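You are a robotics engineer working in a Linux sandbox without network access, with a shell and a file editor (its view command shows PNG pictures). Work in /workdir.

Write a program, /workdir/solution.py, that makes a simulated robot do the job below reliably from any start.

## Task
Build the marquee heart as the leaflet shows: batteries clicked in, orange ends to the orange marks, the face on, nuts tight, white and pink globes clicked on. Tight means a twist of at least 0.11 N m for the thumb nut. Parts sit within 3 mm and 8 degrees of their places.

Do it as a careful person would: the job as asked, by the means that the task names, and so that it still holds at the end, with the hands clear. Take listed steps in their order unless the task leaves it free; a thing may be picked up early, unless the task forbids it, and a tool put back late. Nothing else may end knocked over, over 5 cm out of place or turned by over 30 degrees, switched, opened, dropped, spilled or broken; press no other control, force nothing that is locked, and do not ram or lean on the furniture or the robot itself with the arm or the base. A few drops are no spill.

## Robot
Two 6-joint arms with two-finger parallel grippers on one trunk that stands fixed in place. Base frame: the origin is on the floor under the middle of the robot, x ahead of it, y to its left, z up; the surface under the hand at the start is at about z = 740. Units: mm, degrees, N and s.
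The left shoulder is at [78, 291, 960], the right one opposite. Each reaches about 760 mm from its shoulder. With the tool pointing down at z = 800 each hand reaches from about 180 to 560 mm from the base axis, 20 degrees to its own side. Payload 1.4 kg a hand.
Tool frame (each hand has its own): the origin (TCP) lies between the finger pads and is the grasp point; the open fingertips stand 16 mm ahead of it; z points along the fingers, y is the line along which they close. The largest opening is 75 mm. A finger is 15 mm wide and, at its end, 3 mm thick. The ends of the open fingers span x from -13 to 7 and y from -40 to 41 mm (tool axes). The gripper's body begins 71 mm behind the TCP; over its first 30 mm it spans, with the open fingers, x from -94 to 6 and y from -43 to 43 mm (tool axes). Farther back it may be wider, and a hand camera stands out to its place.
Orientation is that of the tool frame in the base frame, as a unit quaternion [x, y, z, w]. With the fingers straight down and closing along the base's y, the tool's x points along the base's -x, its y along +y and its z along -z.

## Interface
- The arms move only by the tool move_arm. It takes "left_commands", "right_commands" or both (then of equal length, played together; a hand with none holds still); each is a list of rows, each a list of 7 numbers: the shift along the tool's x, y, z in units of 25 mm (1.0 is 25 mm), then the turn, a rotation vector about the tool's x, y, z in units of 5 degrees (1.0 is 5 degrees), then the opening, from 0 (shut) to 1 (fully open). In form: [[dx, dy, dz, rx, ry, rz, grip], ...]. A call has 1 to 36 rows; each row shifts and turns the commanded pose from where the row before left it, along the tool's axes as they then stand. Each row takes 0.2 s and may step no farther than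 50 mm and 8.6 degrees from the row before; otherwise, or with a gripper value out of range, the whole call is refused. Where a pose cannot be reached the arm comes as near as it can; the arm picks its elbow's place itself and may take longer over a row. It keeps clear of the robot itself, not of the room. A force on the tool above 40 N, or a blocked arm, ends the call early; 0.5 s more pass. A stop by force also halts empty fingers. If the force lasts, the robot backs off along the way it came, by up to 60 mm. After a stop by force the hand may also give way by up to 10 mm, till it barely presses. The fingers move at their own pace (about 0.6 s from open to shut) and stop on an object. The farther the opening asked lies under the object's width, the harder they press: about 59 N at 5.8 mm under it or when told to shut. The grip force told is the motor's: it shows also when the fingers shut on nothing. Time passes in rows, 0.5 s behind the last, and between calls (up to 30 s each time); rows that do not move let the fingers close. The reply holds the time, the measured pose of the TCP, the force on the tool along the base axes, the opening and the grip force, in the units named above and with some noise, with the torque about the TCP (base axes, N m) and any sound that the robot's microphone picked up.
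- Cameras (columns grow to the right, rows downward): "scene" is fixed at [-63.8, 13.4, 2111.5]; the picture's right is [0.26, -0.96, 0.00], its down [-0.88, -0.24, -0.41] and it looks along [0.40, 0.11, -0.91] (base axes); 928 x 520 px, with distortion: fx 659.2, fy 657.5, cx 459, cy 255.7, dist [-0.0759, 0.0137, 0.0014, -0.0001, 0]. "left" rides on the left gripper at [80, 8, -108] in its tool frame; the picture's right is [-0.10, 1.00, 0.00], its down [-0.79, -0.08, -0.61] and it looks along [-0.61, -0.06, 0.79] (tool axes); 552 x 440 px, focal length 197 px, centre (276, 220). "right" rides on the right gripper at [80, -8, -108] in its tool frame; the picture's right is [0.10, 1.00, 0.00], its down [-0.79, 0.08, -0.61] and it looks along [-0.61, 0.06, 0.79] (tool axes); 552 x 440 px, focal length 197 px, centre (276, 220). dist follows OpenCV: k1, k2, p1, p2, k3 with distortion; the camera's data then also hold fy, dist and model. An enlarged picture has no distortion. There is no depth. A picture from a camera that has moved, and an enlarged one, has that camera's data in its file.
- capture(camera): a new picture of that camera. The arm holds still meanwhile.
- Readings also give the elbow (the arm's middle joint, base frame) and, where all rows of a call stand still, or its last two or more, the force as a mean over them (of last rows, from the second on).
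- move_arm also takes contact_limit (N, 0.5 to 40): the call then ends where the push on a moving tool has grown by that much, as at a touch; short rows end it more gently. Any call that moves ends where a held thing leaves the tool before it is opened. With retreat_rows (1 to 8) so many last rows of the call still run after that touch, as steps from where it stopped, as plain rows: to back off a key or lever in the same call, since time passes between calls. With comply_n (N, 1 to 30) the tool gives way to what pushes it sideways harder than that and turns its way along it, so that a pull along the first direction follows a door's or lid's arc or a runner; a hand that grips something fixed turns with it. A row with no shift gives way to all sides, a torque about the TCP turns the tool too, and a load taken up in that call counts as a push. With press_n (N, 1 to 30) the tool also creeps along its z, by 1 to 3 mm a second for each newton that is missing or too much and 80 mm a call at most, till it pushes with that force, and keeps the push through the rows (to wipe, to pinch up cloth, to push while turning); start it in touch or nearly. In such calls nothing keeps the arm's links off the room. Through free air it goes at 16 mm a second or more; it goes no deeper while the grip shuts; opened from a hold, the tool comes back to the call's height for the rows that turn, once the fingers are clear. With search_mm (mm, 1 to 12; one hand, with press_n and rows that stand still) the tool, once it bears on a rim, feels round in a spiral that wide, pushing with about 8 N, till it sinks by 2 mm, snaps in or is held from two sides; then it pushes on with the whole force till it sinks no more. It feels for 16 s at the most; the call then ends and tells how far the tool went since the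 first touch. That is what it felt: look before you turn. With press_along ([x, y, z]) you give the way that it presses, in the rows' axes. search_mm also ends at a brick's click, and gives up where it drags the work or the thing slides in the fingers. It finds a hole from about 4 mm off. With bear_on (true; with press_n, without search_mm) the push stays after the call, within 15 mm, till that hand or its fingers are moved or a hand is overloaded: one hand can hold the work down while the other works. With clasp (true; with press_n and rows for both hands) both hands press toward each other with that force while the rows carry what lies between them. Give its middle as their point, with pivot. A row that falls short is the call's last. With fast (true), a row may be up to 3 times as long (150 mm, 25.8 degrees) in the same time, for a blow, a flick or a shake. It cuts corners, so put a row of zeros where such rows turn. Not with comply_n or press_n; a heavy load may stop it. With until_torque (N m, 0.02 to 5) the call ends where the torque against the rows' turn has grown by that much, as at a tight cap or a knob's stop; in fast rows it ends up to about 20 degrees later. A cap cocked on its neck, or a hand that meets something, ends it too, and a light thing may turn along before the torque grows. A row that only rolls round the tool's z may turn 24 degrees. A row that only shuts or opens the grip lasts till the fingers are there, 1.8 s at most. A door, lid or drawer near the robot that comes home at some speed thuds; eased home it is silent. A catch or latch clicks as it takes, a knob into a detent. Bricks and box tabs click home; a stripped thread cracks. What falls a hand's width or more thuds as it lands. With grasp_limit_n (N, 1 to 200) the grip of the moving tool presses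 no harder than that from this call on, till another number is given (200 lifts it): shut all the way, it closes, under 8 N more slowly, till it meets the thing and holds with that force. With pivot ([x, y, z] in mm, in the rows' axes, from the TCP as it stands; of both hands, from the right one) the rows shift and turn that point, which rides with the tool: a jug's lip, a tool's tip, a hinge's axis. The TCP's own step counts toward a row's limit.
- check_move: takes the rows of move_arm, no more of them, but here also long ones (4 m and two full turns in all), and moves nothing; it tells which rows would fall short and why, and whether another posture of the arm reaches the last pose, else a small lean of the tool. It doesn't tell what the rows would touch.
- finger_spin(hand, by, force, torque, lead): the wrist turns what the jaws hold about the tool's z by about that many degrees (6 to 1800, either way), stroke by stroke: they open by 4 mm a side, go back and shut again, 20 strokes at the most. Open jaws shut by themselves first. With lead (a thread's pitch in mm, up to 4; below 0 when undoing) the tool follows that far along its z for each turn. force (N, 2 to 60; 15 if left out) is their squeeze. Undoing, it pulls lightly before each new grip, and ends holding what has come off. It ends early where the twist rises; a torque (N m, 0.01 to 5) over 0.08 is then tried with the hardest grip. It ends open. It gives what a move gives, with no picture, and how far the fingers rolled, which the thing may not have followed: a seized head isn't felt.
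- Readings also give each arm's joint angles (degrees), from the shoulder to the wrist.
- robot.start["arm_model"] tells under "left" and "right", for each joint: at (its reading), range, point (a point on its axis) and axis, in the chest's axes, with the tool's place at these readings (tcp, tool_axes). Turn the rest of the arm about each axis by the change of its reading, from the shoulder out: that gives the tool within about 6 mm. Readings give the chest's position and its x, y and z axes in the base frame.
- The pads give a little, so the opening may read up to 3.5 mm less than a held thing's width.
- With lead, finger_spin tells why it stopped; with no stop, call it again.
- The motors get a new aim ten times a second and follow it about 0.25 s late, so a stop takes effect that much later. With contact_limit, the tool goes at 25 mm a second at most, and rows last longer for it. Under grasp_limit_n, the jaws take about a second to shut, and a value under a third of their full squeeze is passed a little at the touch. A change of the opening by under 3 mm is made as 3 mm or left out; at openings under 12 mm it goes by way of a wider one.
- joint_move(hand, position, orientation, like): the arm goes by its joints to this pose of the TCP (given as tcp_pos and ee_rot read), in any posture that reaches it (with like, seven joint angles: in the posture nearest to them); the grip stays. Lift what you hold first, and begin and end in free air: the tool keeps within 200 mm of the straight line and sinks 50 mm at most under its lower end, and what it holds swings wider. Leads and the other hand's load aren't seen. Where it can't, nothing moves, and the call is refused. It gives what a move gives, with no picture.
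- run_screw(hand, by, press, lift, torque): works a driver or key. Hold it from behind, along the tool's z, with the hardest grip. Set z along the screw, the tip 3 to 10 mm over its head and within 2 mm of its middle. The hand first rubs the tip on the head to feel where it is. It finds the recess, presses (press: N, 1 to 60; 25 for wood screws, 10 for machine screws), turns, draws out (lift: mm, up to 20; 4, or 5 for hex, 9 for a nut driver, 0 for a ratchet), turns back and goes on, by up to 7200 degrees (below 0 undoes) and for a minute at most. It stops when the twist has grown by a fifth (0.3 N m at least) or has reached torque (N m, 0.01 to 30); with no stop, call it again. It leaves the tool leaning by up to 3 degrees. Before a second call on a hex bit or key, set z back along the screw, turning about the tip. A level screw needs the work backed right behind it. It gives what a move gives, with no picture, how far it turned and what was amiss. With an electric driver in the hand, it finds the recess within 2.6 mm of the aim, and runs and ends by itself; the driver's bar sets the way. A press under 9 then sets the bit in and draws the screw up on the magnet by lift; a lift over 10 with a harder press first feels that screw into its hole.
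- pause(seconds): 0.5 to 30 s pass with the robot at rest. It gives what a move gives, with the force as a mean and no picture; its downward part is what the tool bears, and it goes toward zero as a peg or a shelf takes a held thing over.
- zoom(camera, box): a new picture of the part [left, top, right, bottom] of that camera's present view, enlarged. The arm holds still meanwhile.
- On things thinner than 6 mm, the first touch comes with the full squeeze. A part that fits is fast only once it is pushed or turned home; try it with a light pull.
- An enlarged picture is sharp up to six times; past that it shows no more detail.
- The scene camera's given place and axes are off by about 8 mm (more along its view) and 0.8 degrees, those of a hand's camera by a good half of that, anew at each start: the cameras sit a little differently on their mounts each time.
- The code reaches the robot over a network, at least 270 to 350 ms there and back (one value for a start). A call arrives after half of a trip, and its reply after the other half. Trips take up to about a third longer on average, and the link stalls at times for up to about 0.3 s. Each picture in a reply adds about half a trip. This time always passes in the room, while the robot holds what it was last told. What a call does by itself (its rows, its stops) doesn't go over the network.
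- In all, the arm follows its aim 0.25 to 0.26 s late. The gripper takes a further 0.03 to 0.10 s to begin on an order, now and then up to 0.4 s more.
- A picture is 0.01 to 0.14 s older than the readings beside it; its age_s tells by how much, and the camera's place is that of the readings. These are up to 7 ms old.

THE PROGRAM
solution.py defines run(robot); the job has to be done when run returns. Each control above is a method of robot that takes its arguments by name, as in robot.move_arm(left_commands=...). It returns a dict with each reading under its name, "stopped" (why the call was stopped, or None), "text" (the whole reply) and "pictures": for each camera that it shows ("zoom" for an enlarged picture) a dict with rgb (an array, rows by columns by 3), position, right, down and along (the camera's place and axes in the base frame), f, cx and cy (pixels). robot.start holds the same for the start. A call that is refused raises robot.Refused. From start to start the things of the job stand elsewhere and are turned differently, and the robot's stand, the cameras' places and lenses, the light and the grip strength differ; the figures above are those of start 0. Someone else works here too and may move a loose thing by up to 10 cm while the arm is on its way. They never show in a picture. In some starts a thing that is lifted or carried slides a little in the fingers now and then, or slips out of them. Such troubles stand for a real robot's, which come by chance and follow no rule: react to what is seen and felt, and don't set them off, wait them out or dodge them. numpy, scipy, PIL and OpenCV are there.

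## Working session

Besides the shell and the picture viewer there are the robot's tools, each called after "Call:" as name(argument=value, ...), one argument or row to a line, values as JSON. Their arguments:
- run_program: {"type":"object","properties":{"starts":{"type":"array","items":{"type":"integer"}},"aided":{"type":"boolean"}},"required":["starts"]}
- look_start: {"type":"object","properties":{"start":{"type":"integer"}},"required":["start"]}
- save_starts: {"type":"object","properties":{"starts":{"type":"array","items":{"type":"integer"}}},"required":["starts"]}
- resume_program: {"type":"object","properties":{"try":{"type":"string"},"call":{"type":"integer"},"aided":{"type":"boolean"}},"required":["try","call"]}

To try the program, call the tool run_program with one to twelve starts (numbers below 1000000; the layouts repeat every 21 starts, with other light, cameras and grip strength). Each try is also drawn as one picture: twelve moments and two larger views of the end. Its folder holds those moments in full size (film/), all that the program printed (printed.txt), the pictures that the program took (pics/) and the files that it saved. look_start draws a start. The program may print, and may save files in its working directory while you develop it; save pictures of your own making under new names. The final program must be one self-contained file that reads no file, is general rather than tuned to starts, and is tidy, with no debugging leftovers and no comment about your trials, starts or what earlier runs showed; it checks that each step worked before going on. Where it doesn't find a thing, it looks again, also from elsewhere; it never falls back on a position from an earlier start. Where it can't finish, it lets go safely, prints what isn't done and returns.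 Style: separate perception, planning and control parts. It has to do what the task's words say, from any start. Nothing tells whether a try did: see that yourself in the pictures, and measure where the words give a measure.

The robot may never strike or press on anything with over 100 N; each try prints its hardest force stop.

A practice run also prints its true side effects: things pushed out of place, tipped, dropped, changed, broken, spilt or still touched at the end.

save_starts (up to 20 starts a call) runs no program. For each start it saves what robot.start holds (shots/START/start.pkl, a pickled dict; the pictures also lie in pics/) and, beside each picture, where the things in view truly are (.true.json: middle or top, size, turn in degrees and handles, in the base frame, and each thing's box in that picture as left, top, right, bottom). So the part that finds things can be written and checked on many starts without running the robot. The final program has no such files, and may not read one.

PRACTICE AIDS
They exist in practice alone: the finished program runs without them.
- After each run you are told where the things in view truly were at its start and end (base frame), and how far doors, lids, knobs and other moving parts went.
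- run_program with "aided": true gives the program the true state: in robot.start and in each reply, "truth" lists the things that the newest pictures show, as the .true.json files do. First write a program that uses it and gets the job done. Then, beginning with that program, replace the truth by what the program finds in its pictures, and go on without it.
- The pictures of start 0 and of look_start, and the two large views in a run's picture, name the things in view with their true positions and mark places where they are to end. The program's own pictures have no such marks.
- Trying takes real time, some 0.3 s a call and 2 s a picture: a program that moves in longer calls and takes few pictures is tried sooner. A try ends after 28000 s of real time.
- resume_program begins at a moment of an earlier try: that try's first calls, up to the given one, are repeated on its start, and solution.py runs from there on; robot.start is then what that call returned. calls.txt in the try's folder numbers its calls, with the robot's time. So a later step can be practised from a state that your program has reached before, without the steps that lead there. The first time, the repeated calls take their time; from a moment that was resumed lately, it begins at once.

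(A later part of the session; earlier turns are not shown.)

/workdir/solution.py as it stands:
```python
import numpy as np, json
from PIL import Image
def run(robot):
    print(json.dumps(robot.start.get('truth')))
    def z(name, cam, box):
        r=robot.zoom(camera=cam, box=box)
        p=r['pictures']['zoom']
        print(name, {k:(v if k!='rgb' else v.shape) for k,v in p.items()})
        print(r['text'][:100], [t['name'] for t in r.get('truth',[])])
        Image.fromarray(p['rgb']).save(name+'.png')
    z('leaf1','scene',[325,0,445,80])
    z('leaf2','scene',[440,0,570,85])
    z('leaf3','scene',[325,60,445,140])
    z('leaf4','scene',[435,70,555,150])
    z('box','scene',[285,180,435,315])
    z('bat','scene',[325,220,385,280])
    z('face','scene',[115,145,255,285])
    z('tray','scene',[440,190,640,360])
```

View /tmp/a.png

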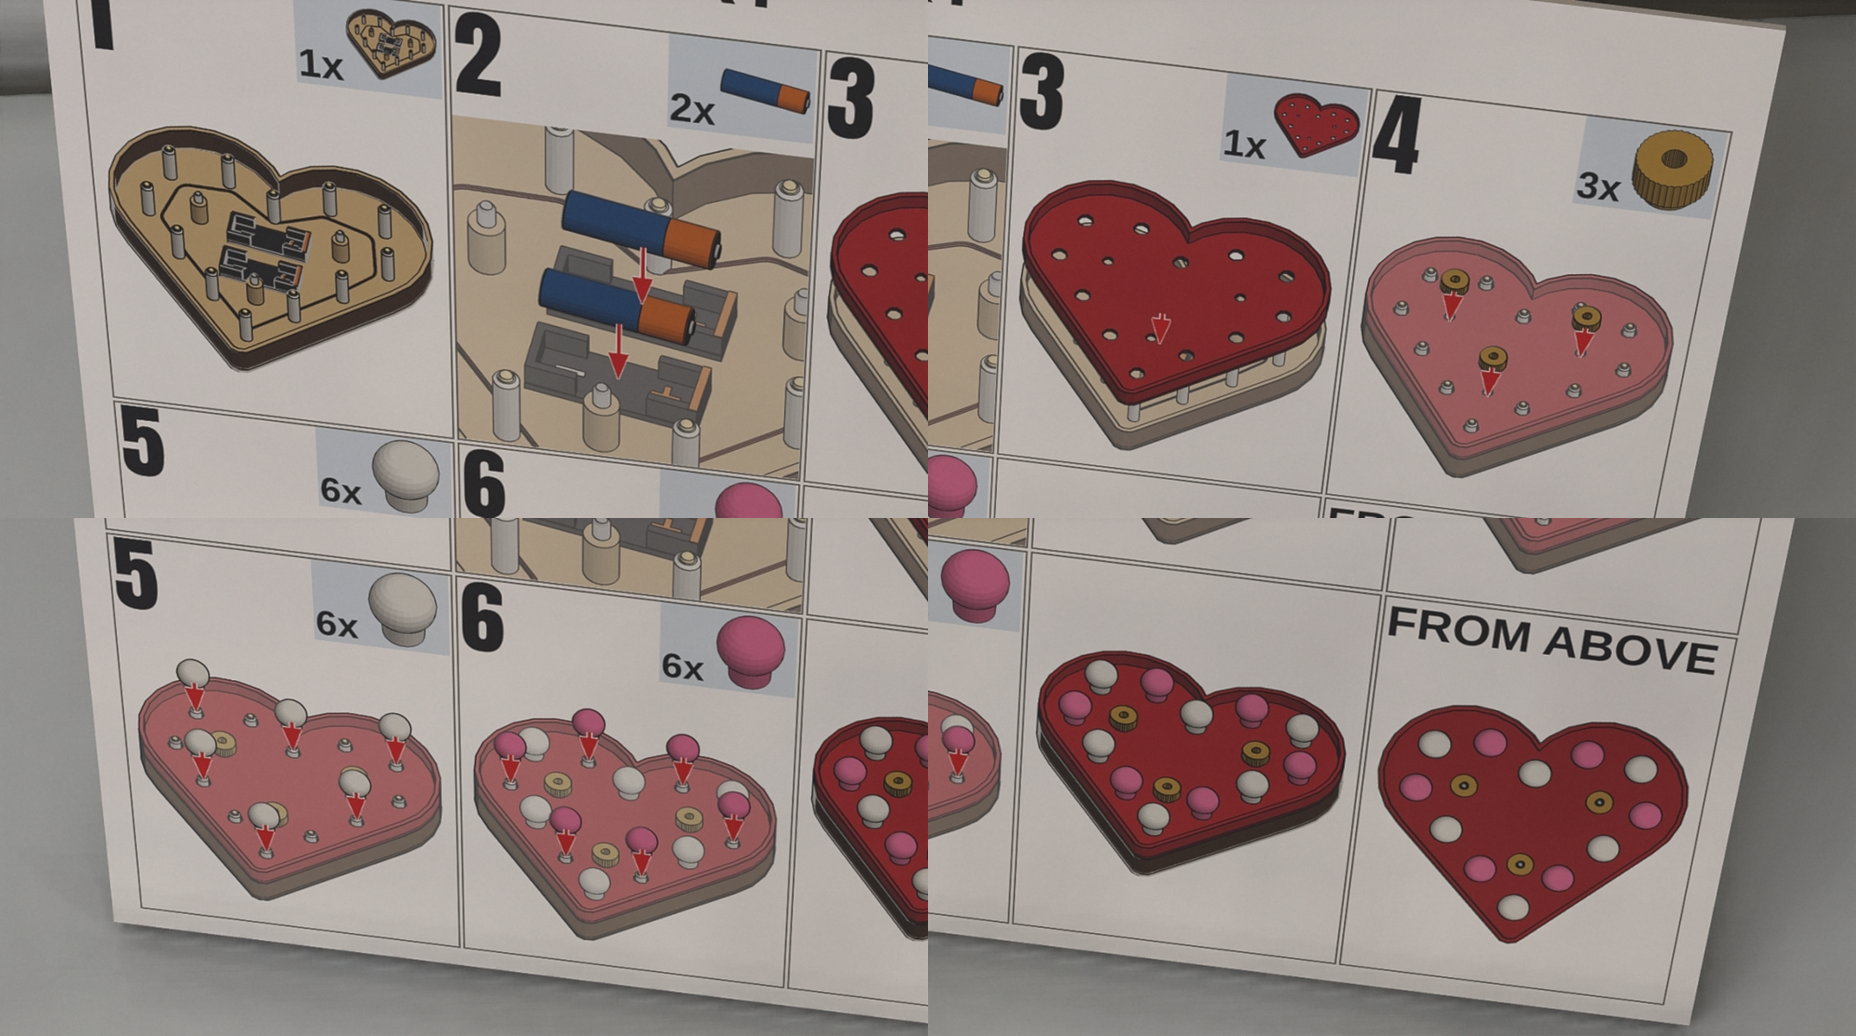

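View /tmp/b.png

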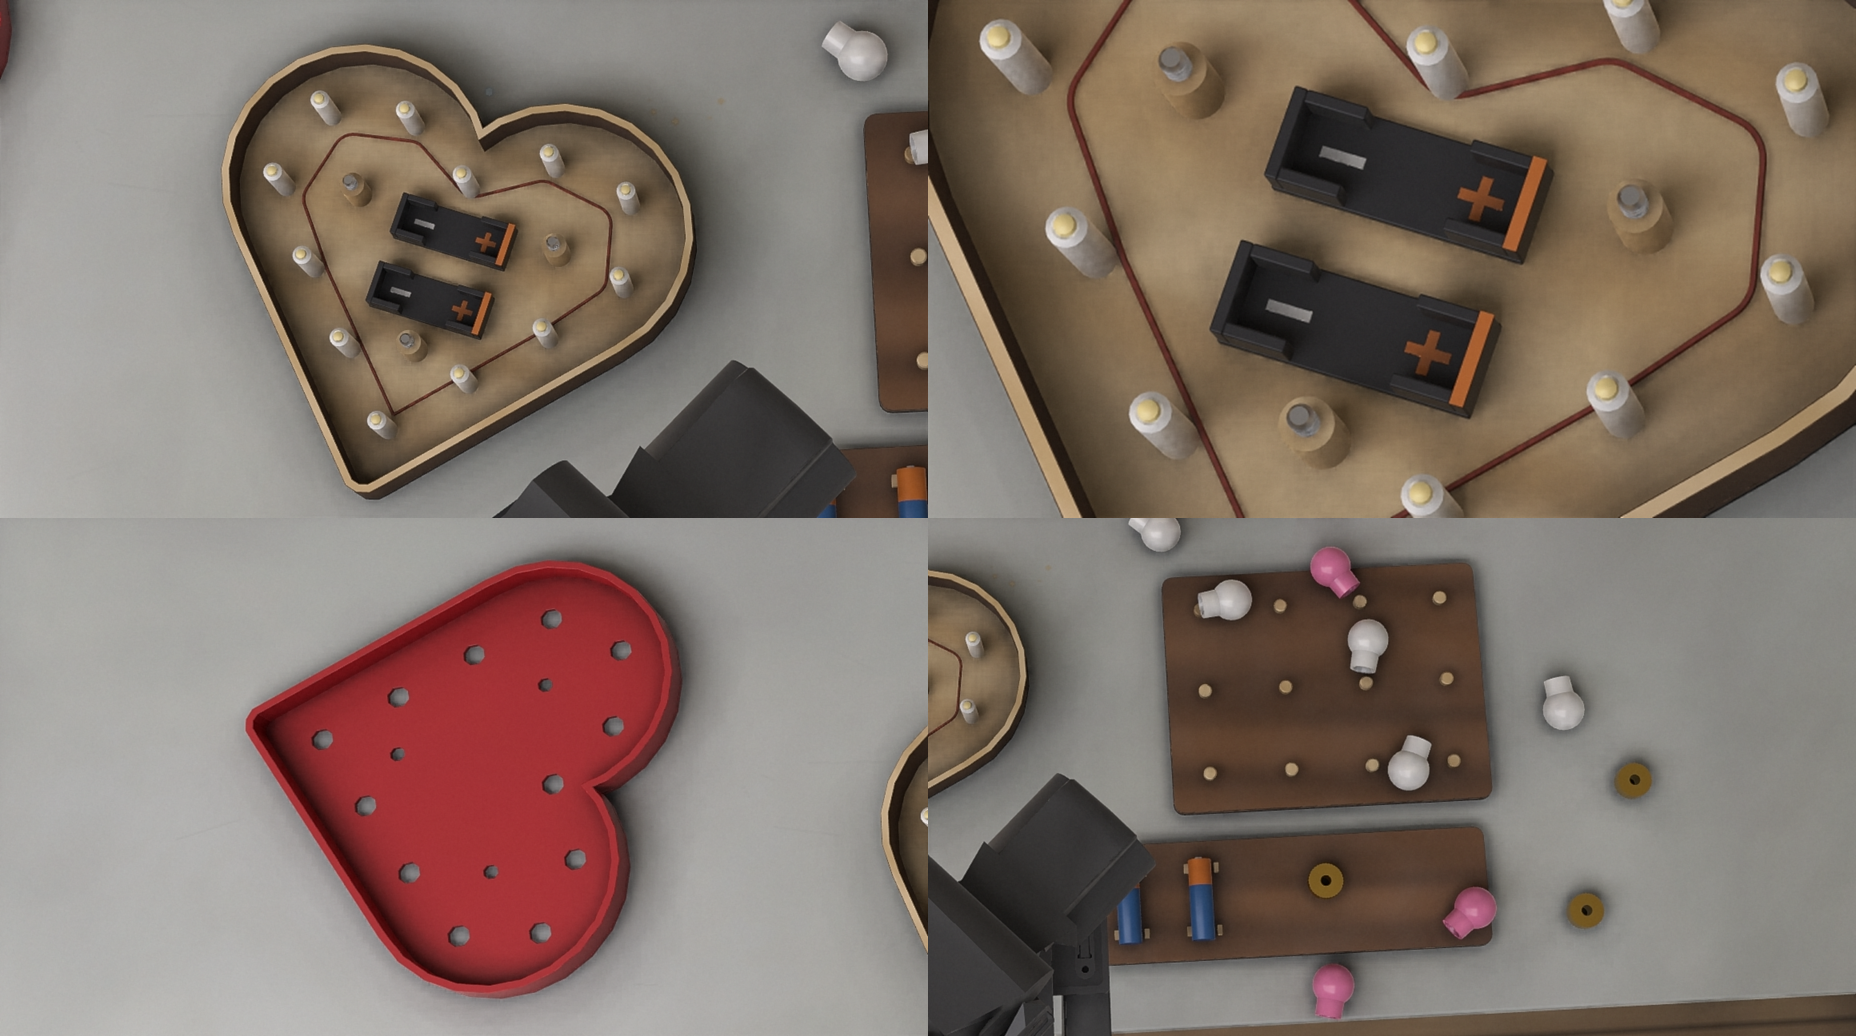

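Call:
save_starts(
  starts=[21,33,42],
)

```text
shots/21: start.pkl, pics/000_scene.true.json, pics/000_right.true.json, pics/000_left.true.json
shots/33: start.pkl, pics/000_scene.true.json, pics/000_right.true.json, pics/000_left.true.json
shots/42: start.pkl, pics/000_scene.true.json, pics/000_right.true.json, pics/000_left.true.json
```

```bash
cd /workdir && python3 - <<'EOF'
import pickle, json, numpy as np
for s in list(range(21))+[21,33,42]:
    d=pickle.load(open(f'shots/{s}/start.pkl','rb'))
    p=d['pictures']
    print(s,d['chest position'],d['left_tcp_pos'],d['right_tcp_pos'],p['scene']['position'],p['scene']['f'],p['scene'].get('model'),p['scene']['rgb'].shape[:2],p['left']['f'],p['right']['f'],p['left']['rgb'].shape[:2],p['left'].get('dist'))
for s in (0,21,42,12,33):
    print(s,[(t['centre'][:2],t['yaw']) for t in json.load(open(f'shots/{s}/pics/000_scene.true.json'))['things']][:6])
EOF
```

```text
0 [-0.1, -0.1, 959.9] [296.2, 152.3, 1022.3] [300.1, -146.7, 984.4] [ -63.8   13.4 2111.5] 659.2 radial (520, 928) 197.0 197.0 (440, 552) None
1 [0.2, -0.0, 959.9] [267.2, 51.7, 960.1] [300.3, -257.0, 990.7] [  66.5  213.  2191.6] 659.2 radial (520, 928) 197.0 197.0 (440, 552) None
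2 [-0.1, -0.1, 959.9] [344.6, 185.9, 958.1] [278.3, -438.2, 956.5] [ 172.4  149.9 1914.3] 647.7 radial (520, 928) 197.0 197.0 (440, 552) None
3 [-0.1, 0.0, 960.2] [282.4, 432.6, 1004.5] [329.1, -216.6, 991.3] [ 191.5  158.7 1886.3] 534.5 radial (520, 928) 197.0 197.0 (440, 552) None
4 [0.0, 0.0, 960.1] [315.8, 292.3, 959.2] [298.0, -406.0, 957.0] [  46.5  -67.1 1871.6] 659.2 radial (520, 928) 197.0 197.0 (440, 552) None
5 [0.0, -0.0, 960.0] [272.5, 30.4, 959.4] [345.1, -240.3, 958.4] [ -68.4  350.7 2099.8] 659.2 radial (520, 928) 197.0 197.0 (440, 552) None
6 [0.1, 0.1, 960.1] [336.7, 205.1, 988.1] [291.2, -421.7, 1009.6] [ -24.2 -304.9 1736.3] 659.2 radial (520, 928) 197.0 197.0 (440, 552) None
7 [-0.1, 0.1, 959.8] [308.0, 124.5, 990.3] [293.2, -158.2, 1004.6] [ 253.6  851.5 1349.2] 504.9 radial (520, 928) 197.0 197.0 (440, 552) None
8 [-0.1, 0.0, 959.9] [314.9, 350.8, 957.0] [243.1, -308.7, 986.4] [ -42.7  359.5 1700.3] 451.2 radial (520, 928) 197.0 197.0 (440, 552) None
9 [-0.1, -0.1, 960.2] [268.2, 47.1, 960.6] [296.6, -261.4, 958.4] [-633.7 1062.4 1914.9] 659.2 radial (520, 928) 197.0 197.0 (440, 552) None
10 [0.0, 0.1, 960.0] [268.9, 51.1, 959.0] [293.6, -264.2, 958.4] [ 314.7 1126.7 1547. ] 659.2 radial (520, 928) 197.0 197.0 (440, 552) None
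11 [0.1, 0.1, 960.0] [311.7, 363.4, 956.8] [207.2, -614.8, 960.4] [  34.6 -149.8 2231.7] 652.1 radial (520, 928) 197.0 197.0 (440, 552) None
12 [-0.1, -0.0, 960.0] [269.1, 40.9, 959.3] [281.5, -568.7, 959.4] [ 249.4  -24.1 1955. ] 652.0 radial (520, 928) 197.0 197.0 (440, 552) None
13 [0.1, 0.2, 960.2] [358.4, 170.9, 959.2] [372.3, -213.1, 958.1] [ 284.1  794.1 1611. ] 452.5 radial (520, 928) 197.0 197.0 (440, 552) None
14 [-0.2, 0.0, 960.2] [315.3, 107.3, 959.2] [255.7, -472.6, 982.9] [  68.5   19.2 1846.6] 555.8 radial (520, 928) 197.0 197.0 (440, 552) None
15 [-0.1, 0.1, 960.0] [260.0, 80.5, 1017.0] [352.7, -177.0, 958.4] [ 196.3  182.8 1848.3] 507.0 radial (520, 928) 197.0 197.0 (440, 552) None
16 [0.1, 0.0, 960.1] [322.7, 84.5, 958.7] [333.4, -211.6, 958.7] [ 305.7 -632.4 1501.7] 544.1 radial (520, 928) 197.0 197.0 (440, 552) None
17 [0.1, 0.1, 960.1] [270.3, 42.4, 960.1] [282.9, -175.1, 1028.2] [  76.7 1226.3 1555.2] 659.2 radial (520, 928) 197.0 197.0 (440, 552) None
18 [0.0, 0.1, 959.8] [261.5, 82.1, 1012.6] [289.3, -166.5, 1022.5] [ 229.2 -585.8 1500.4] 553.7 radial (520, 928) 197.0 197.0 (440, 552) None
19 [-0.0, 0.1, 959.9] [258.9, 88.8, 1003.8] [259.4, -463.5, 1009.4] [  45.6   41.3 1885.4] 638.3 radial (520, 928) 197.0 197.0 (440, 552) None
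20 [-0.0, 0.0, 960.1] [280.8, 435.2, 956.0] [347.8, -183.4, 958.4] [ 127.7  158.1 1835.3] 560.1 radial (520, 928) 197.0 197.0 (440, 552) None
21 [-0.2, 0.1, 959.9] [303.3, 133.0, 993.2] [306.0, -135.1, 959.6] [ 135.  -228.1 2143.1] 659.2 radial (520, 928) 197.0 197.0 (440, 552) None
33 [0.1, 0.0, 959.9] [269.7, 38.2, 981.9] [229.4, -496.1, 983.7] [ 125.5 -500.2 1728.3] 492.2 radial (520, 928) 197.0 197.0 (440, 552) None
42 [0.1, -0.1, 959.9] [283.9, 174.6, 1010.9] [303.8, -137.4, 1017.3] [  15.8  725.4 1581.9] 461.1 radial (520, 928) 197.0 197.0 (440, 552) None
0 [([556.0, 187.0], 93.0), ([478.0, 476.0], 71.0), ([335.0, 189.0], 165.0), ([493.0, -180.0], 10.0), ([470.0, 33.0], 81.0), ([401.0, -79.0], 93.0)]
21 [([556.0, 187.0], 93.0), ([478.0, 476.0], 71.0), ([335.0, 189.0], 165.0), ([493.0, -180.0], 10.0), ([470.0, 33.0], 81.0), ([401.0, -79.0], 93.0)]
42 [([556.0, 187.0], 93.0), ([477.0, 477.0], 71.0), ([335.0, 189.0], 165.0), ([493.0, -180.0], 10.0), ([470.0, 33.0], 81.0), ([401.0, -79.0], 93.0)]
12 [([512.0, 153.0], -110.0), ([618.0, 483.0], 166.0), ([672.0, -81.0], 102.0), ([663.0, -146.0], 87.0), ([537.0, -186.0], -14.0), ([647.0, -230.0], 139.0)]
33 [([512.0, 153.0], -110.0), ([618.0, 483.0], 166.0), ([672.0, -81.0], 102.0), ([663.0, -146.0], 87.0), ([537.0, -186.0], -14.0), ([647.0, -230.0], 139.0)]
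```

```bash
cd /workdir && mkdir -p dev && python3 - <<'EOF'
import pickle, numpy as np
from scipy.spatial.transform import Rotation as Rot
np.set_printoptions(precision=2,suppress=True,linewidth=200)
for s in (0,3,11):
  d=pickle.load(open(f'shots/{s}/start.pkl','rb'))
  for h in ('left','right'):
    m=d['arm_model'][h]
    at=np.array(m['at']);P=np.array(m['point']);A=np.array(m['axis']);tcp=np.array(m['tcp']);T=np.array(m['tool_axes'])
    q=np.array([0,0,0,90,0,90,0.])
    for i in range(7):
        R=Rot.from_rotvec(A[i]*np.radians(q[i]-at[i])).as_matrix()
        p=P[i].copy()
        P[i+1:]=(P[i+1:]-p)@R.T+p;A[i+1:]=A[i+1:]@R.T;tcp=R@(tcp-p)+p;T=T@R.T
    print(s,h,P.ravel(),tcp)
    if s==0: print(A,T)
EOF
```

```text
0 left [ 60.   300.   -40.9   80.04 300.    -0.    80.04 300.    -0.    79.95 299.92 264.03 324.97 299.98 323.96 398.91 300.   363.5  434.27 299.99 324.01] [565.23 300.06 279.94]
[[ 0.  0. -1.]
 [-0.  1.  0.]
 [ 0.  0.  0.]
 [-0.  1.  0.]
 [-0.  1.  0.]
 [ 0.  0.  1.]
 [-1. -0. -0.]] [[-0. -0. -1.]
 [-0.  1.  0.]
 [ 1.  0.  0.]]
0 right [  60.   -300.    -40.9    80.   -299.93    0.     80.   -299.93    0.     80.01 -300.01  263.99  324.98 -300.01  323.96  398.96 -300.04  363.53  434.28 -300.04  324.  ] [ 565.22 -300.    280.  ]
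[[ 0.  0.  1.]
 [ 0.  1.  0.]
 [ 0.  0.  0.]
 [ 0.  1. -0.]
 [ 0.  1. -0.]
 [ 0. -0. -1.]
 [ 1.  0.  0.]] [[ 0. -0. -1.]
 [-0.  1. -0.]
 [ 1.  0.  0.]]
3 left [ 60.   300.   -40.9   80.04 299.95   0.    80.04 299.95   0.    80.   299.94 263.95 325.01 299.93 324.03 399.05 299.97 363.57 434.31 299.94 324.04] [565.37 299.98 279.99]
3 right [  60.   -300.    -40.9    79.96 -299.96   -0.     79.96 -299.96   -0.     80.02 -300.02  263.97  325.07 -299.96  323.94  398.99 -300.03  363.39  434.37 -299.98  323.87] [ 565.32 -300.06  279.91]
11 left [ 60.   300.   -40.9   80.02 299.99  -0.    80.02 299.99  -0.    80.05 299.97 264.01 325.02 300.02 323.95 399.03 300.04 363.43 434.32 299.98 323.99] [565.33 299.98 279.97]
11 right [  60.   -300.    -40.9    79.98 -299.96    0.     79.98 -299.96    0.     80.01 -299.99  264.05  324.96 -299.97  323.94  398.92 -300.06  363.49  434.17 -299.98  323.99] [ 565.21 -299.96  279.98]
```

```bash
cd /workdir && cat > dev/kin.py <<'EOF'
import numpy as np, cv2, pickle, json, os, time
from scipy.spatial.transform import Rotation as Rot
from scipy.optimize import least_squares
np.set_printoptions(precision=2,suppress=True,linewidth=200)
SIDE={'left':1,'right':-1}
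def rx(a): c,s=np.cos(a),np.sin(a); return np.array([[1,0,0],[0,c,-s],[0,s,c]])
def ry(a): c,s=np.cos(a),np.sin(a); return np.array([[c,0,s],[0,1,0],[-s,0,c]])
def rz(a): c,s=np.cos(a),np.sin(a); return np.array([[c,-s,0],[s,c,0],[0,0,1]])
def rv(v): return Rot.from_rotvec(v).as_matrix()
def vr(R): return Rot.from_matrix(R).as_rotvec()
rad=np.radians; deg=np.degrees
T0=np.array([[0,0,1],[0,1,0],[-1,0,0.]])
DOWN=np.diag([-1.,1,-1])
def joints(hand,q):
    s=SIDE[hand]; q=np.array(q)
    return rad([-s*q[0],q[1],q[3],q[4],s*(q[5]-90),-s*q[6]])
def fk(hand,q,full=False):
    p0=np.array([60,300*SIDE[hand],960.]); R1=rz(q[0]); p1=p0+R1@[20,0,0]
    R2=R1@ry(q[1]); p2=p1+R2@[0,0,264]
    R3=R2@ry(q[2]-np.pi/2); p3=p2+R3@[245,0,60]
    R4=R3@ry(q[3]); p4=p3+R4@[74,0,0]
    R5=R4@rz(q[4]); R6=R5@rx(q[5]); p=p4+R6@[166.3,0,-44]
    if full: return p,R6@T0,np.array([p0,p1,p2,p3,p4,p4]),np.array([[0,0,1],R1[:,1],R1[:,1],R1[:,1],R4[:,2],R5[:,0]])
    return p,R6@T0
def ik(hand,p,R):
    w=np.array(p)-44*R[:,0]-166.3*R[:,2]-[60,300*SIDE[hand],960]
    a=np.arctan2(w[1],w[0]); L=rz(-a)@R@T0.T
    e=np.arcsin(np.clip(L[1,0],-1,1)); pitch=np.arctan2(-L[2,0],L[0,0]); 
    if pitch<-np.pi/2: pitch+=2*np.pi
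    f=np.arctan2(-L[1,2],L[1,1])
    r=np.hypot(w[0],w[1])-20-74*np.cos(pitch); z=w[2]+74*np.sin(pitch)
    l2=np.hypot(245,60); cc=(r*r+z*z-264**2-l2**2)/(2*264*l2)
    if abs(cc)>1: return None
    bend=np.arccos(cc); b=np.arctan2(r,z)-np.arctan2(l2*np.sin(bend),264+l2*cc)
    c=bend+np.arctan2(60,245); d=pitch+np.pi/2-b-c
    return np.array([a,b,c,d,e,f])
LO=rad([-140,-88,2,-88,-88,-118]); HI=rad([140,118,175,88,88,118])
def ok(hand,p,R,m=2):
    q=ik(hand,p,R); return q is not None and (q>LO+rad(m)).all() and (q<HI-rad(m)).all()
def pose(r,h): return np.array(r[h+'_tcp_pos']),Rot.from_quat(r[h+'_ee_rot']).as_matrix()
def camR(p): return np.array([p['right'],p['down'],p['along']],float).T
class Log:
    def __init__(s,robot): s.r=robot; s.start=robot.start; s.Refused=robot.Refused; s.log=[]; s.tag=None; s.add('start',{},robot.start)
    def add(s,n,k,r):
        d=dict(r); d['pictures']={c:{a:b for a,b in p.items() if a!='rgb'} for c,p in (r.get('pictures') or {}).items()}
        s.log.append((n,k,d,s.tag,time.time()))
    def __getattr__(s,n):
        def f(**k):
            r=getattr(s.r,n)(**k); s.add(n,k,r); return r
        return f
    def save(s): pickle.dump(s.log,open('log.pkl','wb'))
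class Arm:
    def __init__(s,robot,h):
        s.robot=robot; s.h=h; s.p,s.R=pose(robot.start,h); s.cp,s.cR=s.p.copy(),s.R.copy(); s.g=1.0; s.last=robot.start
    def rows(s,p,R,step=30,turn=8):
        w=vr(s.cR.T@R); n=int(max(1,np.ceil(np.linalg.norm(p-s.cp)/step),np.ceil(deg(np.linalg.norm(w))/turn)))
        out=[]; d=(p-s.cp)/n; Rc=s.cR
        for i in range(n):
            out.append([*map(float,Rc.T@d/25),*map(float,deg(w/n)/5),float(s.g)]); Rc=Rc@rv(w/n)
        return out
    def call(s,rows,**k):
        for i in range(0,len(rows),36):
            r=s.robot.move_arm(**{s.h+'_commands':rows[i:i+36]},**k); s.take(r)
            if r['stopped']: print('STOP',r['stopped']); break
        return r
    def take(s,r):
        s.last=r; s.p,s.R=pose(r,s.h); s.q=joints(s.h,r[s.h+'_joint angles']); s.w=r[s.h+'_grip_width']; s.F=np.array(r[s.h+'_ft_force'])
    def go(s,p,R=None,g=None,step=30,turn=8,hold=0,**k):
        p=np.array(p,float); R=s.cR if R is None else R
        if g is not None: s.g=g
        r=s.call(s.rows(p,R,step,turn)+[[0,0,0,0,0,0,float(s.g)]]*hold,**k); s.cp,s.cR=p,R; return r
    def err(s):
        qc=ik(s.h,s.cp,s.cR)
        return f"t={s.last['time']:.1f} dp={s.p-s.cp} dr={deg(vr(s.R@s.cR.T))} dq={deg(s.q-qc) if qc is not None else None} F={s.F}"
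EOF
cat > dev/e1.py <<'EOF'
def run(robot):
    robot=Log(robot)
    try: main(robot)
    finally: robot.save()
def main(robot):
    L=Arm(robot,'left')
    print(os.getcwd(), os.path.exists('/workdir/dev'), os.cpu_count())
    print(fk('left',joints('left',robot.start['left_joint angles']))[0],L.p)
    r=L.go(L.cp); print(r['text']); print(list(r.keys()),list(r['pictures'].keys())); print(L.err())
    L.go([420,300,900],DOWN); print(L.err())
    for i in range(3): L.go(L.cp); print('hold',L.err())
    for d in ([0,0,-1],[0,0,1],[1,0,0],[-1,0,0],[0,1,0],[0,-1,0]):
        for i in range(6):
            L.go(L.cp+2*np.array(d)); print(d,L.p,L.err())
    for p in ([500,300,850],[350,100,850],[300,400,950],[420,300,900]):
        L.go(p); print(p,L.err()); L.go(p,hold=3); print('   ',L.err())
    r=robot.capture(camera='left'); print(r['text'],list(r.keys()))
    r=robot.zoom(camera='left',box=[138,110,414,330]); print(r['text'],{k:(v if k!='rgb' else v.shape) for k,v in r['pictures']['zoom'].items()})
    print([round(b[4]-a[4],2) for a,b in zip(robot.log,robot.log[1:])])
EOF
cat dev/kin.py dev/e1.py > solution.py
```

```text
(no output)
```

Call:
run_program(
  starts=[12],
)

```text
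start 12: the program ran to its end; ended at 62 s after 51 calls; force stops 0; side effects: none; picture: runs/005_start12/film.png
truly, at the start (base frame, mm): heart back box middle [512.0, 153.0, 758.0], turned -110.0 degrees; red heart face middle [618.0, 483.0, 749.0], turned 166.0 degrees; white globe middle [672.0, -81.0, 752.0], turned 102.0 degrees; pink globe middle [663.0, -146.0, 752.0], turned 87.0 degrees; white globe middle [537.0, -186.0, 760.0], turned -14.0 degrees; pink globe middle [647.0, -230.0, 752.0], turned 139.0 degrees; white globe middle [569.0, -101.0, 761.0], turned -80.0 degrees; pink globe middle [369.0, -236.0, 760.0], turned -50.0 degrees; white globe middle [461.0, -207.0, 760.0], turned 156.0 degrees; pink globe middle [585.0, -169.0, 760.0], turned 34.0 degrees; white globe middle [621.0, -60.0, 752.0], turned -129.0 degrees; pink globe middle [327.0, -150.0, 752.0], turned -14.0 degrees; white globe middle [495.0, -305.0, 752.0], turned -172.0 degrees; pink globe middle [658.0, -291.0, 752.0], turned -99.0 degrees; battery middle [386.0, -31.0, 755.0], turned 0.0 degrees; battery middle [386.0, -75.0, 755.0], turned 0.0 degrees
truly, at the end (base frame, mm): heart back box middle [512.0, 153.0, 758.0], turned -110.0 degrees; red heart face middle [618.0, 483.0, 749.0], turned 166.0 degrees; white globe middle [672.0, -81.0, 752.0], turned 102.0 degrees; pink globe middle [663.0, -146.0, 752.0], turned 87.0 degrees; white globe middle [537.0, -186.0, 760.0], turned -14.0 degrees; pink globe middle [647.0, -230.0, 752.0], turned 139.0 degrees; white globe middle [569.0, -101.0, 761.0], turned -80.0 degrees; pink globe middle [369.0, -236.0, 760.0], turned -50.0 degrees; white globe middle [461.0, -207.0, 760.0], turned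 156.0 degrees; pink globe middle [585.0, -169.0, 760.0], turned 34.0 degrees; white globe middle [621.0, -60.0, 752.0], turned -129.0 degrees; pink globe middle [327.0, -150.0, 752.0], turned -14.0 degrees; white globe middle [495.0, -305.0, 752.0], turned -172.0 degrees; pink globe middle [658.0, -291.0, 752.0], turned -99.0 degrees; battery middle [386.0, -31.0, 755.0], turned 0.0 degrees; battery middle [386.0, -75.0, 755.0], turned 0.0 degrees
 -2.1 -3.5] dr=[0.11 0.8  0.11] dq=[-0.3   0.66 -0.1   0.24  0.2  -0.4 ] F=[2.5 0.1 0.7]
[0, -1, 0] [419.  309.4 896.5] t=39.4 dp=[-1.  -0.6 -3.5] dr=[0.11 0.8  0.11] dq=[-0.12  0.67 -0.12  0.25  0.2  -0.22] F=[ 2.9 -0.4  1.5]
[0, -1, 0] [418.9 308.6 896.6] t=40.5 dp=[-1.1  0.6 -3.4] dr=[0.11 0.8  0.  ] dq=[ 0.07  0.68 -0.13  0.15  0.2   0.07] F=[ 3.9  0.  -0.2]
[0, -1, 0] [419.1 307.3 896.8] t=41.5 dp=[-0.9  1.3 -3.2] dr=[ 0.11  0.8  -0.11] dq=[ 0.15  0.69 -0.14  0.26  0.1   0.25] F=[2.8 0.8 0.2]
[0, -1, 0] [419.1 306.3 896.6] t=42.5 dp=[-0.9  2.3 -3.4] dr=[ 0.11  0.8  -0.11] dq=[ 0.23  0.69 -0.15  0.16  0.1   0.43] F=[3.2 0.1 0.4]
[0, -1, 0] [419.  304.  896.5] t=43.5 dp=[-1.   2.  -3.5] dr=[ 0.11  0.8  -0.11] dq=[ 0.22  0.69 -0.16  0.26  0.1   0.32] F=[ 1.7 -0.2  0. ]
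[0, -1, 0] [419.  302.4 896.7] t=44.6 dp=[-1.   2.4 -3.3] dr=[ 0.11  0.69 -0.11] dq=[ 0.3   0.7  -0.16  0.16  0.1   0.4 ] F=[2.3 0.  0.2]
[500, 300, 850] t=46.2 dp=[-0.2  2.2  2.5] dr=[ 0.11 -0.69 -0.11] dq=[ 0.2  -1.01  1.23 -0.82  0.1   0.3 ] F=[-7.7  0.9  0. ]
    t=47.9 dp=[0.  2.2 2.6] dr=[ 0.11 -0.69 -0.11] dq=[ 0.2  -1.01  1.23 -0.82  0.1   0.3 ] F=[-6.2  0.8 -0.1]
[350, 100, 850] t=50.5 dp=[-0.4 -0.2 -1.5] dr=[ 0.23  0.8  -0.23] dq=[ 0.01  0.89 -0.81  0.72 -0.2   0.21] F=[ 2.3 -0.8 -0.9]
    t=52.1 dp=[-0.4 -0.3 -1.5] dr=[ 0.23  0.8  -0.23] dq=[ 0.01  0.79 -0.81  0.72 -0.2   0.31] F=[ 2.6 -1.2 -0.4]
[300, 400, 950] t=55.2 dp=[-2.5  0.2 -2.4] dr=[0.23 0.46 0.23] dq=[ 0.   -0.02  0.69 -0.28  0.4  -0.1 ] F=[-1.8 -2.2 -1.9]
    t=56.8 dp=[-2.3  0.3 -2.3] dr=[0.34 0.34 0.23] dq=[ 0.   -0.12  0.69 -0.28  0.4  -0.2 ] F=[ 0.2 -1.3 -2.2]
[420, 300, 900] t=58.9 dp=[-1.6  3.2  0.3] dr=[ 0.23 -0.23 -0.11] dq=[ 0.4  -0.6   0.74 -0.44  0.1   0.5 ] F=[-7.   1.2 -1.4]
    t=60.5 dp=[-0.6  3.1  0. ] dr=[ 0.11 -0.34 -0.11] dq=[ 0.4  -0.4   0.64 -0.54  0.1   0.5 ] F=[-3.8  0.9 -0.6]
taken ['stopped', 'text', 'taken', 'pictures']
2.00 times; it has an f, cx and cy of its own {'position': array([ 338.6,  310.1, 1007.1]), 'right': array([0.1, 1. , 0. ]), 'down': array([ 0.78, -0.08,  0.62]), 'along': array([ 0.61, -0.06, -0.79]), 'f': 394.0, 'cx': 276.0, 'cy': 220.0, 'age_s': 0.04, 'rgb': (440, 552, 3)}
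[0.59, 2.03, 0.64, 0.63, 1.14, 0.72, 0.72, 0.73, 0.78, 1.18, 0.71, 0.68, 0.66, 0.68, 1.07, 0.65, 0.66, 0.68, 0.72, 0.97, 0.67, 0.64, 0.61, 0.61, 1.01, 0.67, 0.67, 0.66, 0.67, 0.91, 0.59, 0.59, 0.58, 0.61, 0.98, 0.68, 0.65, 0.66, 0.57, 0.93, 0.58, 0.91, 0.88, 1.88, 0.91, 1.8, 1.24, 1.19, 0.97, 0.9, 0.59]
```

```bash
cd /workdir; cat $(ls -d runs/* | tail -1)/printed.txt | cut -c1-210
```

```text
/workdir/runs/005_start12 True 2
[269.12  40.99 959.44] [269.1  40.9 959.3]
time: 0.9
left_tcp_pos: [269.2, 40.8, 959.3]
left_ee_rot: [0.002, 1.0, -0.005, 0.0]
left_ft_force: [0.3, 0.0, 0.8]
left_mean force: [-0.11, 0.04, 0.31]
left_wrist_torque: [0.02, 0.0, 0.02]
left_grip_width: 74.9
left_grasp_force: 0.1
left_joint angles: [45.5, 19.6, 0.0, 86.2, 73.8, 89.6, 45.2]
left_elbow: [136.1, 222.9, 1209.1]
right_tcp_pos: [281.6, -568.6, 959.4]
right_ee_rot: [0.0, 1.0, -0.004, 0.002]
right_ft_force: [-0.1, -0.3, 0.3]
right_mean force: [-0.22, 0.12, -0.15]
right_wrist_torque: [0.01, 0.0, 0.02]
right_grip_width: 74.9
right_grasp_force: 0.1
right_joint angles: [-45.3, 23.1, 0.0, 81.4, 75.0, 90.2, -45.2]
right_elbow: [147.0, -388.0, 1203.1]
left joints allow a turn about the tool's z of: [170.0, -70.0]
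chest position: [-0.1, -0.0, 960.0]
chest axes: [[1.0, 0.0, 0.0], [0.0, 1.0, 0.0], [0.0, 0.0, 1.0]]
['stopped', 'text', 'time', 'left_tcp_pos', 'left_ee_rot', 'left_ft_force', 'left_mean force', 'left_wrist_torque', 'left_grip_width', 'left_grasp_force', 'left_joint angles', 'left_elbow', 'right_tcp_pos', 'ri
t=0.9 dp=[ 0.1 -0.1  0. ] dr=[0. 0. 0.] dq=[ 0.01  0.   -0.04  0.04  0.    0.08] F=[0.3 0.  0.8]
t=4.0 dp=[-1.2  2.9  1.4] dr=[ 0.23 -0.23  0.  ] dq=[ 0.3  -0.5   0.44 -0.14  0.2   0.3 ] F=[-7.3  0.2 -1.5]
hold t=5.0 dp=[-1.2  3.4  1.5] dr=[ 0.23 -0.23  0.11] dq=[ 0.4  -0.5   0.44 -0.14  0.2   0.3 ] F=[-3.3 -0.4 -0.5]
hold t=6.0 dp=[-1.2  3.4  1.5] dr=[ 0.23 -0.23  0.11] dq=[ 0.4  -0.5   0.44 -0.14  0.2   0.3 ] F=[-4.   0.2 -0.5]
hold t=7.0 dp=[-1.1  3.3  1.3] dr=[ 0.23 -0.23  0.11] dq=[ 0.4  -0.5   0.44 -0.14  0.2   0.3 ] F=[-3.5 -0.6 -0.4]
[0, 0, -1] [419.4 303.1 901.1] t=8.1 dp=[-0.6  3.1  3.1] dr=[ 0.23 -0.34  0.11] dq=[ 0.4  -0.59  0.11  0.08  0.2   0.3 ] F=[-2.1  0.1  0.4]
[0, 0, -1] [420.3 302.6 899.1] t=9.1 dp=[0.3 2.6 3.1] dr=[ 0.23 -0.34  0.  ] dq=[ 0.3  -0.38 -0.21  0.19  0.1   0.3 ] F=[-1.3 -0.1  0.3]
[0, 0, -1] [421.2 302.4 898.8] t=10.2 dp=[1.2 2.4 4.8] dr=[ 0.23 -0.46  0.  ] dq=[ 0.3  -0.47 -0.43  0.41  0.1   0.3 ] F=[-0.2  0.5  2.8]
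[0, 0, -1] [421.5 302.4 896.9] t=11.3 dp=[1.5 2.4 4.9] dr=[ 0.23 -0.57  0.  ] dq=[ 0.3  -0.57 -0.45  0.32  0.1   0.3 ] F=[2.9 0.3 1.4]
[0, 0, -1] [421.3 301.7 894.7] t=12.3 dp=[1.3 1.7 4.7] dr=[ 0.23 -0.57  0.  ] dq=[ 0.2  -0.57 -0.36  0.23  0.1   0.2 ] F=[-0.6  0.6  1.6]
[0, 0, -1] [421.7 301.9 893. ] t=13.4 dp=[1.7 1.9 5. ] dr=[ 0.11 -0.57  0.  ] dq=[ 0.2  -0.47 -0.57  0.34  0.1   0.3 ] F=[0.6 0.2 2.5]
[0, 0, 1] [421.1 301.7 892.8] t=14.4 dp=[1.1 1.7 2.8] dr=[ 0.11 -0.46 -0.11] dq=[ 0.2  -0.37 -0.16  0.03  0.1   0.2 ] F=[1.  0.5 0.8]
[0, 0, 1] [420.7 301.6 892.9] t=15.5 dp=[0.7 1.6 0.9] dr=[ 0.11 -0.46 -0.11] dq=[ 0.2  -0.27  0.15 -0.28  0.1   0.2 ] F=[-1.   0.6  0. ]
[0, 0, 1] [420. 302. 893.] t=16.5 dp=[ 0.  2. -1.] dr=[ 0.11 -0.23  0.  ] dq=[ 0.2  -0.17  0.47 -0.49  0.1   0.3 ] F=[-4.5 -0.9 -1. ]
[0, 0, 1] [418.5 301.8 894.3] t=17.5 dp=[-1.5  1.8 -1.7] dr=[ 0.11  0.11 -0.11] dq=[ 0.2  -0.08  0.59 -0.41  0.1   0.3 ] F=[-3.   0.6 -1.3]
[0, 0, 1] [419.7 301.7 896.8] t=18.6 dp=[-0.3  1.7 -1.2] dr=[ 0.11  0.11 -0.11] dq=[ 0.1   0.01  0.31 -0.22  0.1   0.2 ] F=[-4.   0.1 -2.5]
[0, 0, 1] [419.5 301.3 898.1] t=19.6 dp=[-0.5  1.3 -1.9] dr=[ 0.11  0.11 -0.11] dq=[ 0.1   0.1   0.34 -0.24  0.1   0.2 ] F=[-1.9  1.2  0.2]
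[1, 0, 0] [420.7 301.3 899.6] t=20.6 dp=[-1.3  1.3 -0.4] dr=[ 0.11  0.   -0.11] dq=[ 0.1  -0.36  0.65 -0.39  0.1   0.2 ] F=[-2.6  0.8 -0.3]
[1, 0, 0] [423.5 301.5 901.1] t=21.6 dp=[-0.5  1.5  1.1] dr=[ 0.11 -0.34 -0.11] dq=[ 0.1  -0.62  0.56 -0.34  0.1   0.2 ] F=[-3.9 -0.4 -1.2]
[1, 0, 0] [425.3 301.1 901.5] t=22.7 dp=[-0.7  1.1  1.5] dr=[ 0.11 -0.34 -0.11] dq=[ 0.1  -0.58  0.59 -0.31  0.1   0.2 ] F=[-7.3  1.1 -1.3]
[1, 0, 0] [427.  301.2 900.6] t=23.7 dp=[-1.   1.2  0.6] dr=[ 0.11 -0.34 -0.11] dq=[ 0.1  -0.55  0.72 -0.47  0.1   0.2 ] F=[-7.6  0.3 -0.5]
[1, 0, 0] [428.8 301.1 901.7] t=24.8 dp=[-1.2  1.1  1.7] dr=[ 0.11 -0.34 -0.11] dq=[ 0.1  -0.62  0.56 -0.24  0.1   0.2 ] F=[-5.2  0.5 -0.8]
[1, 0, 0] [430.9 301.6 901.1] t=25.8 dp=[-1.1  1.6  1.1] dr=[ 0.11 -0.34 -0.11] dq=[ 0.1  -0.59  0.71 -0.42  0.1   0.2 ] F=[-6.4  0.4 -0.8]
[-1, 0, 0] [431.2 301.2 901.3] t=26.9 dp=[1.2 1.2 1.3] dr=[ 0.11 -0.46 -0.11] dq=[ 0.1  -0.22 -0.04 -0.24  0.1   0.2 ] F=[-0.4  0.5  0.7]
[-1, 0, 0] [429.7 301.4 899.9] t=27.9 dp=[ 1.7  1.4 -0.1] dr=[ 0.11 -0.11 -0.11] dq=[ 0.1   0.25 -0.38  0.03  0.1   0.2 ] F=[2.5 0.7 1. ]
[-1, 0, 0] [426.2 300.9 897.2] t=28.9 dp=[ 0.2  0.9 -2.8] dr=[ 0.11  0.46 -0.11] dq=[ 0.1   0.72 -0.31  0.19  0.1   0.2 ] F=[0.7 1.3 0.3]
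[-1, 0, 0] [423.3 301.1 896.3] t=30.0 dp=[-0.7  1.1 -3.7] dr=[ 0.11  0.69 -0.11] dq=[ 0.1   0.78 -0.34  0.26  0.1   0.2 ] F=[ 4.7 -0.1  1.4]
[-1, 0, 0] [422.  301.3 896.5] t=31.0 dp=[ 0.   1.3 -3.5] dr=[ 0.11  0.8  -0.11] dq=[ 0.1   0.94 -0.45  0.31  0.1   0.2 ] F=[ 3.9 -0.1  0.6]
[-1, 0, 0] [420.5 301.3 896.4] t=32.1 dp=[ 0.5  1.3 -3.6] dr=[ 0.11  0.8  -0.11] dq=[ 0.1   1.   -0.56  0.36  0.1   0.2 ] F=[ 4.4 -0.2 -0.1]
[0, 1, 0] [420.3 302.1 897. ] t=33.1 dp=[ 0.3  0.1 -3. ] dr=[0.11 0.69 0.  ] dq=[ 0.02  0.89 -0.56  0.36  0.1  -0.08] F=[ 3.7 -0.3  0.4]
[0, 1, 0] [420.1 303.1 896.9] t=34.1 dp=[ 0.1 -0.9 -3.1] dr=[0.11 0.69 0.11] dq=[-0.17  0.89 -0.45  0.36  0.1  -0.27] F=[4.4 0.2 0.2]
[0, 1, 0] [419.8 304.8 896.5] t=35.2 dp=[-0.2 -1.2 -3.5] dr=[0.11 0.8  0.11] dq=[-0.15  0.89 -0.34  0.26  0.1  -0.35] F=[ 3.8 -1.3  0.8]
[0, 1, 0] [419.2 306.6 896.1] t=36.3 dp=[-0.8 -1.4 -3.9] dr=[0.11 0.8  0.11] dq=[-0.23  0.78 -0.23  0.25  0.2  -0.33] F=[ 4.4 -1.1 -0.1]
[0, 1, 0] [419.3 308.2 897. ] t=37.3 dp=[-0.7 -1.8 -3. ] dr=[0.11 0.69 0.11] dq=[-0.32  0.67 -0.22  0.25  0.2  -0.42] F=[ 4.4 -0.4  0.2]
[0, 1, 0] [419.  309.9 896.5] t=38.4 dp=[-1.  -2.1 -3.5] dr=[0.11 0.8  0.11] dq=[-0.3   0.66 -0.1   0.24  0.2  -0.4 ] F=[2.5 0.1 0.7]
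[0, -1, 0] [419.  309.4 896.5] t=39.4 dp=[-1.  -0.6 -3.5] dr=[0.11 0.8  0.11] dq=[-0.12  0.67 -0.12  0.25  0.2  -0.22] F=[ 2.9 -0.4  1.5]
[0, -1, 0] [418.9 308.6 896.6] t=40.5 dp=[-1.1  0.6 -3.4] dr=[0.11 0.8  0.  ] dq=[ 0.07  0.68 -0.13  0.15  0.2   0.07] F=[ 3.9  0.  -0.2]
[0, -1, 0] [419.1 307.3 896.8] t=41.5 dp=[-0.9  1.3 -3.2] dr=[ 0.11  0.8  -0.11] dq=[ 0.15  0.69 -0.14  0.26  0.1   0.25] F=[2.8 0.8 0.2]
[0, -1, 0] [419.1 306.3 896.6] t=42.5 dp=[-0.9  2.3 -3.4] dr=[ 0.11  0.8  -0.11] dq=[ 0.23  0.69 -0.15  0.16  0.1   0.43] F=[3.2 0.1 0.4]
[0, -1, 0] [419.  304.  896.5] t=43.5 dp=[-1.   2.  -3.5] dr=[ 0.11  0.8  -0.11] dq=[ 0.22  0.69 -0.16  0.26  0.1   0.32] F=[ 1.7 -0.2  0. ]
[0, -1, 0] [419.  302.4 896.7] t=44.6 dp=[-1.   2.4 -3.3] dr=[ 0.11  0.69 -0.11] dq=[ 0.3   0.7  -0.16  0.16  0.1   0.4 ] F=[2.3 0.  0.2]
[500, 300, 850] t=46.2 dp=[-0.2  2.2  2.5] dr=[ 0.11 -0.69 -0.11] dq=[ 0.2  -1.01  1.23 -0.82  0.1   0.3 ] F=[-7.7  0.9  0. ]
    t=47.9 dp=[0.  2.2 2.6] dr=[ 0.11 -0.69 -0.11] dq=[ 0.2  -1.01  1.23 -0.82  0.1   0.3 ] F=[-6.2  0.8 -0.1]
[350, 100, 850] t=50.5 dp=[-0.4 -0.2 -1.5] dr=[ 0.23  0.8  -0.23] dq=[ 0.01  0.89 -0.81  0.72 -0.2   0.21] F=[ 2.3 -0.8 -0.9]
    t=52.1 dp=[-0.4 -0.3 -1.5] dr=[ 0.23  0.8  -0.23] dq=[ 0.01  0.79 -0.81  0.72 -0.2   0.31] F=[ 2.6 -1.2 -0.4]
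[300, 400, 950] t=55.2 dp=[-2.5  0.2 -2.4] dr=[0.23 0.46 0.23] dq=[ 0.   -0.02  0.69 -0.28  0.4  -0.1 ] F=[-1.8 -2.2 -1.9]
    t=56.8 dp=[-2.3  0.3 -2.3] dr=[0.34 0.34 0.23] dq=[ 0.   -0.12  0.69 -0.28  0.4  -0.2 ] F=[ 0.2 -1.3 -2.2]
[420, 300, 900] t=58.9 dp=[-1.6  3.2  0.3] dr=[ 0.23 -0.23 -0.11] dq=[ 0.4  -0.6   0.74 -0.44  0.1   0.5 ] F=[-7.   1.2 -1.4]
    t=60.5 dp=[-0.6  3.1  0. ] dr=[ 0.11 -0.34 -0.11] dq=[ 0.4  -0.4   0.64 -0.54  0.1   0.5 ] F=[-3.8  0.9 -0.6]
taken ['stopped', 'text', 'taken', 'pictures']
2.00 times; it has an f, cx and cy of its own {'position': array([ 338.6,  310.1, 1007.1]), 'right': array([0.1, 1. , 0. ]), 'down': array([ 0.78, -0.08,  0.62]), 'along': array([ 0.61, -0.06, -0.79]), 'f': 394
[0.59, 2.03, 0.64, 0.63, 1.14, 0.72, 0.72, 0.73, 0.78, 1.18, 0.71, 0.68, 0.66, 0.68, 1.07, 0.65, 0.66, 0.68, 0.72, 0.97, 0.67, 0.64, 0.61, 0.61, 1.01, 0.67, 0.67, 0.66, 0.67, 0.91, 0.59, 0.59, 0.58, 0.61, 0.98,
```

```bash
cd /workdir && cat > /tmp/f.py <<'EOF'
exec(open('dev/kin.py').read())
from PIL import Image
d='runs/003_start12/pics/'
c=json.load(open(d+'007_zoom.json')); im=np.array(Image.open(d+'007_zoom.png').convert('RGB')).astype(float)
def back(c,uv,z):
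    uv=np.atleast_2d(uv); v=np.c_[(uv[:,0]-c['cx'])/c['f'],(uv[:,1]-c['cy'])/c['f'],np.ones(len(uv))]@camR(c).T
    return np.array(c['position'])+v*((z-c['position'][2])/v[:,2:3])
red=(im[...,0]-im[...,1])/(im[...,0]+im[...,1]+1)
m=(red>0.28).astype(np.uint8)
n,lab,st,cen=cv2.connectedComponentsWithStats(1-m)
H=[(cen[i],st[i,4]) for i in range(1,n) if 50<st[i,4]<600]
P=back(c,np.array([h[0] for h in H]),741.5)[:,:2]
cs,_=cv2.findContours(m,cv2.RETR_EXTERNAL,cv2.CHAIN_APPROX_NONE); C=max(cs,key=len)[:,0].astype(float)
R=rz(rad(166))[:2,:2]
L=(P-[618,483])@R
for l,h in sorted(zip(L.tolist(),H),key=lambda x:x[0][0]): print(np.round(l,2),h[1],2*np.sqrt(h[1]/np.pi)*1213/c['f'])
for z in (740,758):
    O=(back(c,C,z)[:,:2]-[618,483])@R
    print(z,O.min(0),O.max(0))
EOF
python3 /tmp/f.py
```

```text
[-104.35    1.53] 272 9.595975742916833
[-94.55  43.52] 274 9.631190451140418
[-76.26 -33.81] 274 9.631190451140418
[-67.31   8.9 ] 107 6.018615209557614
[-52.14  51.44] 287 9.857020001746154
[-44.99 -66.94] 276 9.666276871351679
[-14.49  28.82] 287 9.857020001746154
[-13.95 -57.85] 110 6.102405067836234
[-13.76 -99.93] 281 9.753440735061325
[ 17.16 -66.05] 288 9.874177577832432
[23.19 52.21] 300 10.077790289716745
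[38.7  10.18] 119 6.347141350691556
[ 48.07 -32.18] 300 10.077790289716745
[65.56 45.41] 312 10.277369868232315
[75.83  3.74] 309 10.227840086607456
740 [-139.63 -145.03] [104.39  83.09]
758 [-134.08 -134.27] [106.33  90.47]
```

```bash
cd /workdir && cat > dev/e2.py <<'EOF'
def run(robot):
    robot=Log(robot)
    try: main(robot)
    finally: robot.save()
KEY=np.array([[x,y,z] for x,z in ((-94,-71),(-94,-110),(105,-90),(105,-130),(0,16)) for y in (-45,45)])
def main(robot):
    L=Arm(robot,'left'); rng=np.random.default_rng(1)
    f=[t for t in robot.start['truth'] if t['name']=='red heart face'][0]
    c=np.array(f['centre']); az=np.arctan2(c[1]-300,c[0]-60)
    n=0
    while n<40:
        t=rad(rng.uniform(0,45)) if n>8 else 0; a=rng.uniform(0,7)
        R=rv([t*np.cos(a),t*np.sin(a),0])@rz(az+rng.uniform(-1.9,1.9))@DOWN
        look=R@np.array([-0.35,0,0.94]); h=rng.uniform(190,280)
        cam=c+[rng.uniform(-50,50),rng.uniform(-50,50),0]-look*h
        p=cam-R@[80,8,-108]
        good=True
        for s in np.linspace(0,1,10):
            Rs=L.cR@rv(s*vr(L.cR.T@R)); ps=L.cp+s*(p-L.cp)
            if not ok('left',ps,Rs,1 if s<1 else 4) or (ps+KEY@Rs.T)[:,2].min()<795: good=False;break
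        if not good: continue
        L.go(p,R,step=45,turn=8.5,g=[1,1,1,0.6,0.35,0][n%6]); print(L.err()); robot.capture(camera='left'); n+=1
EOF
cat dev/kin.py dev/e2.py > solution.py
```

```text
(no output)
```

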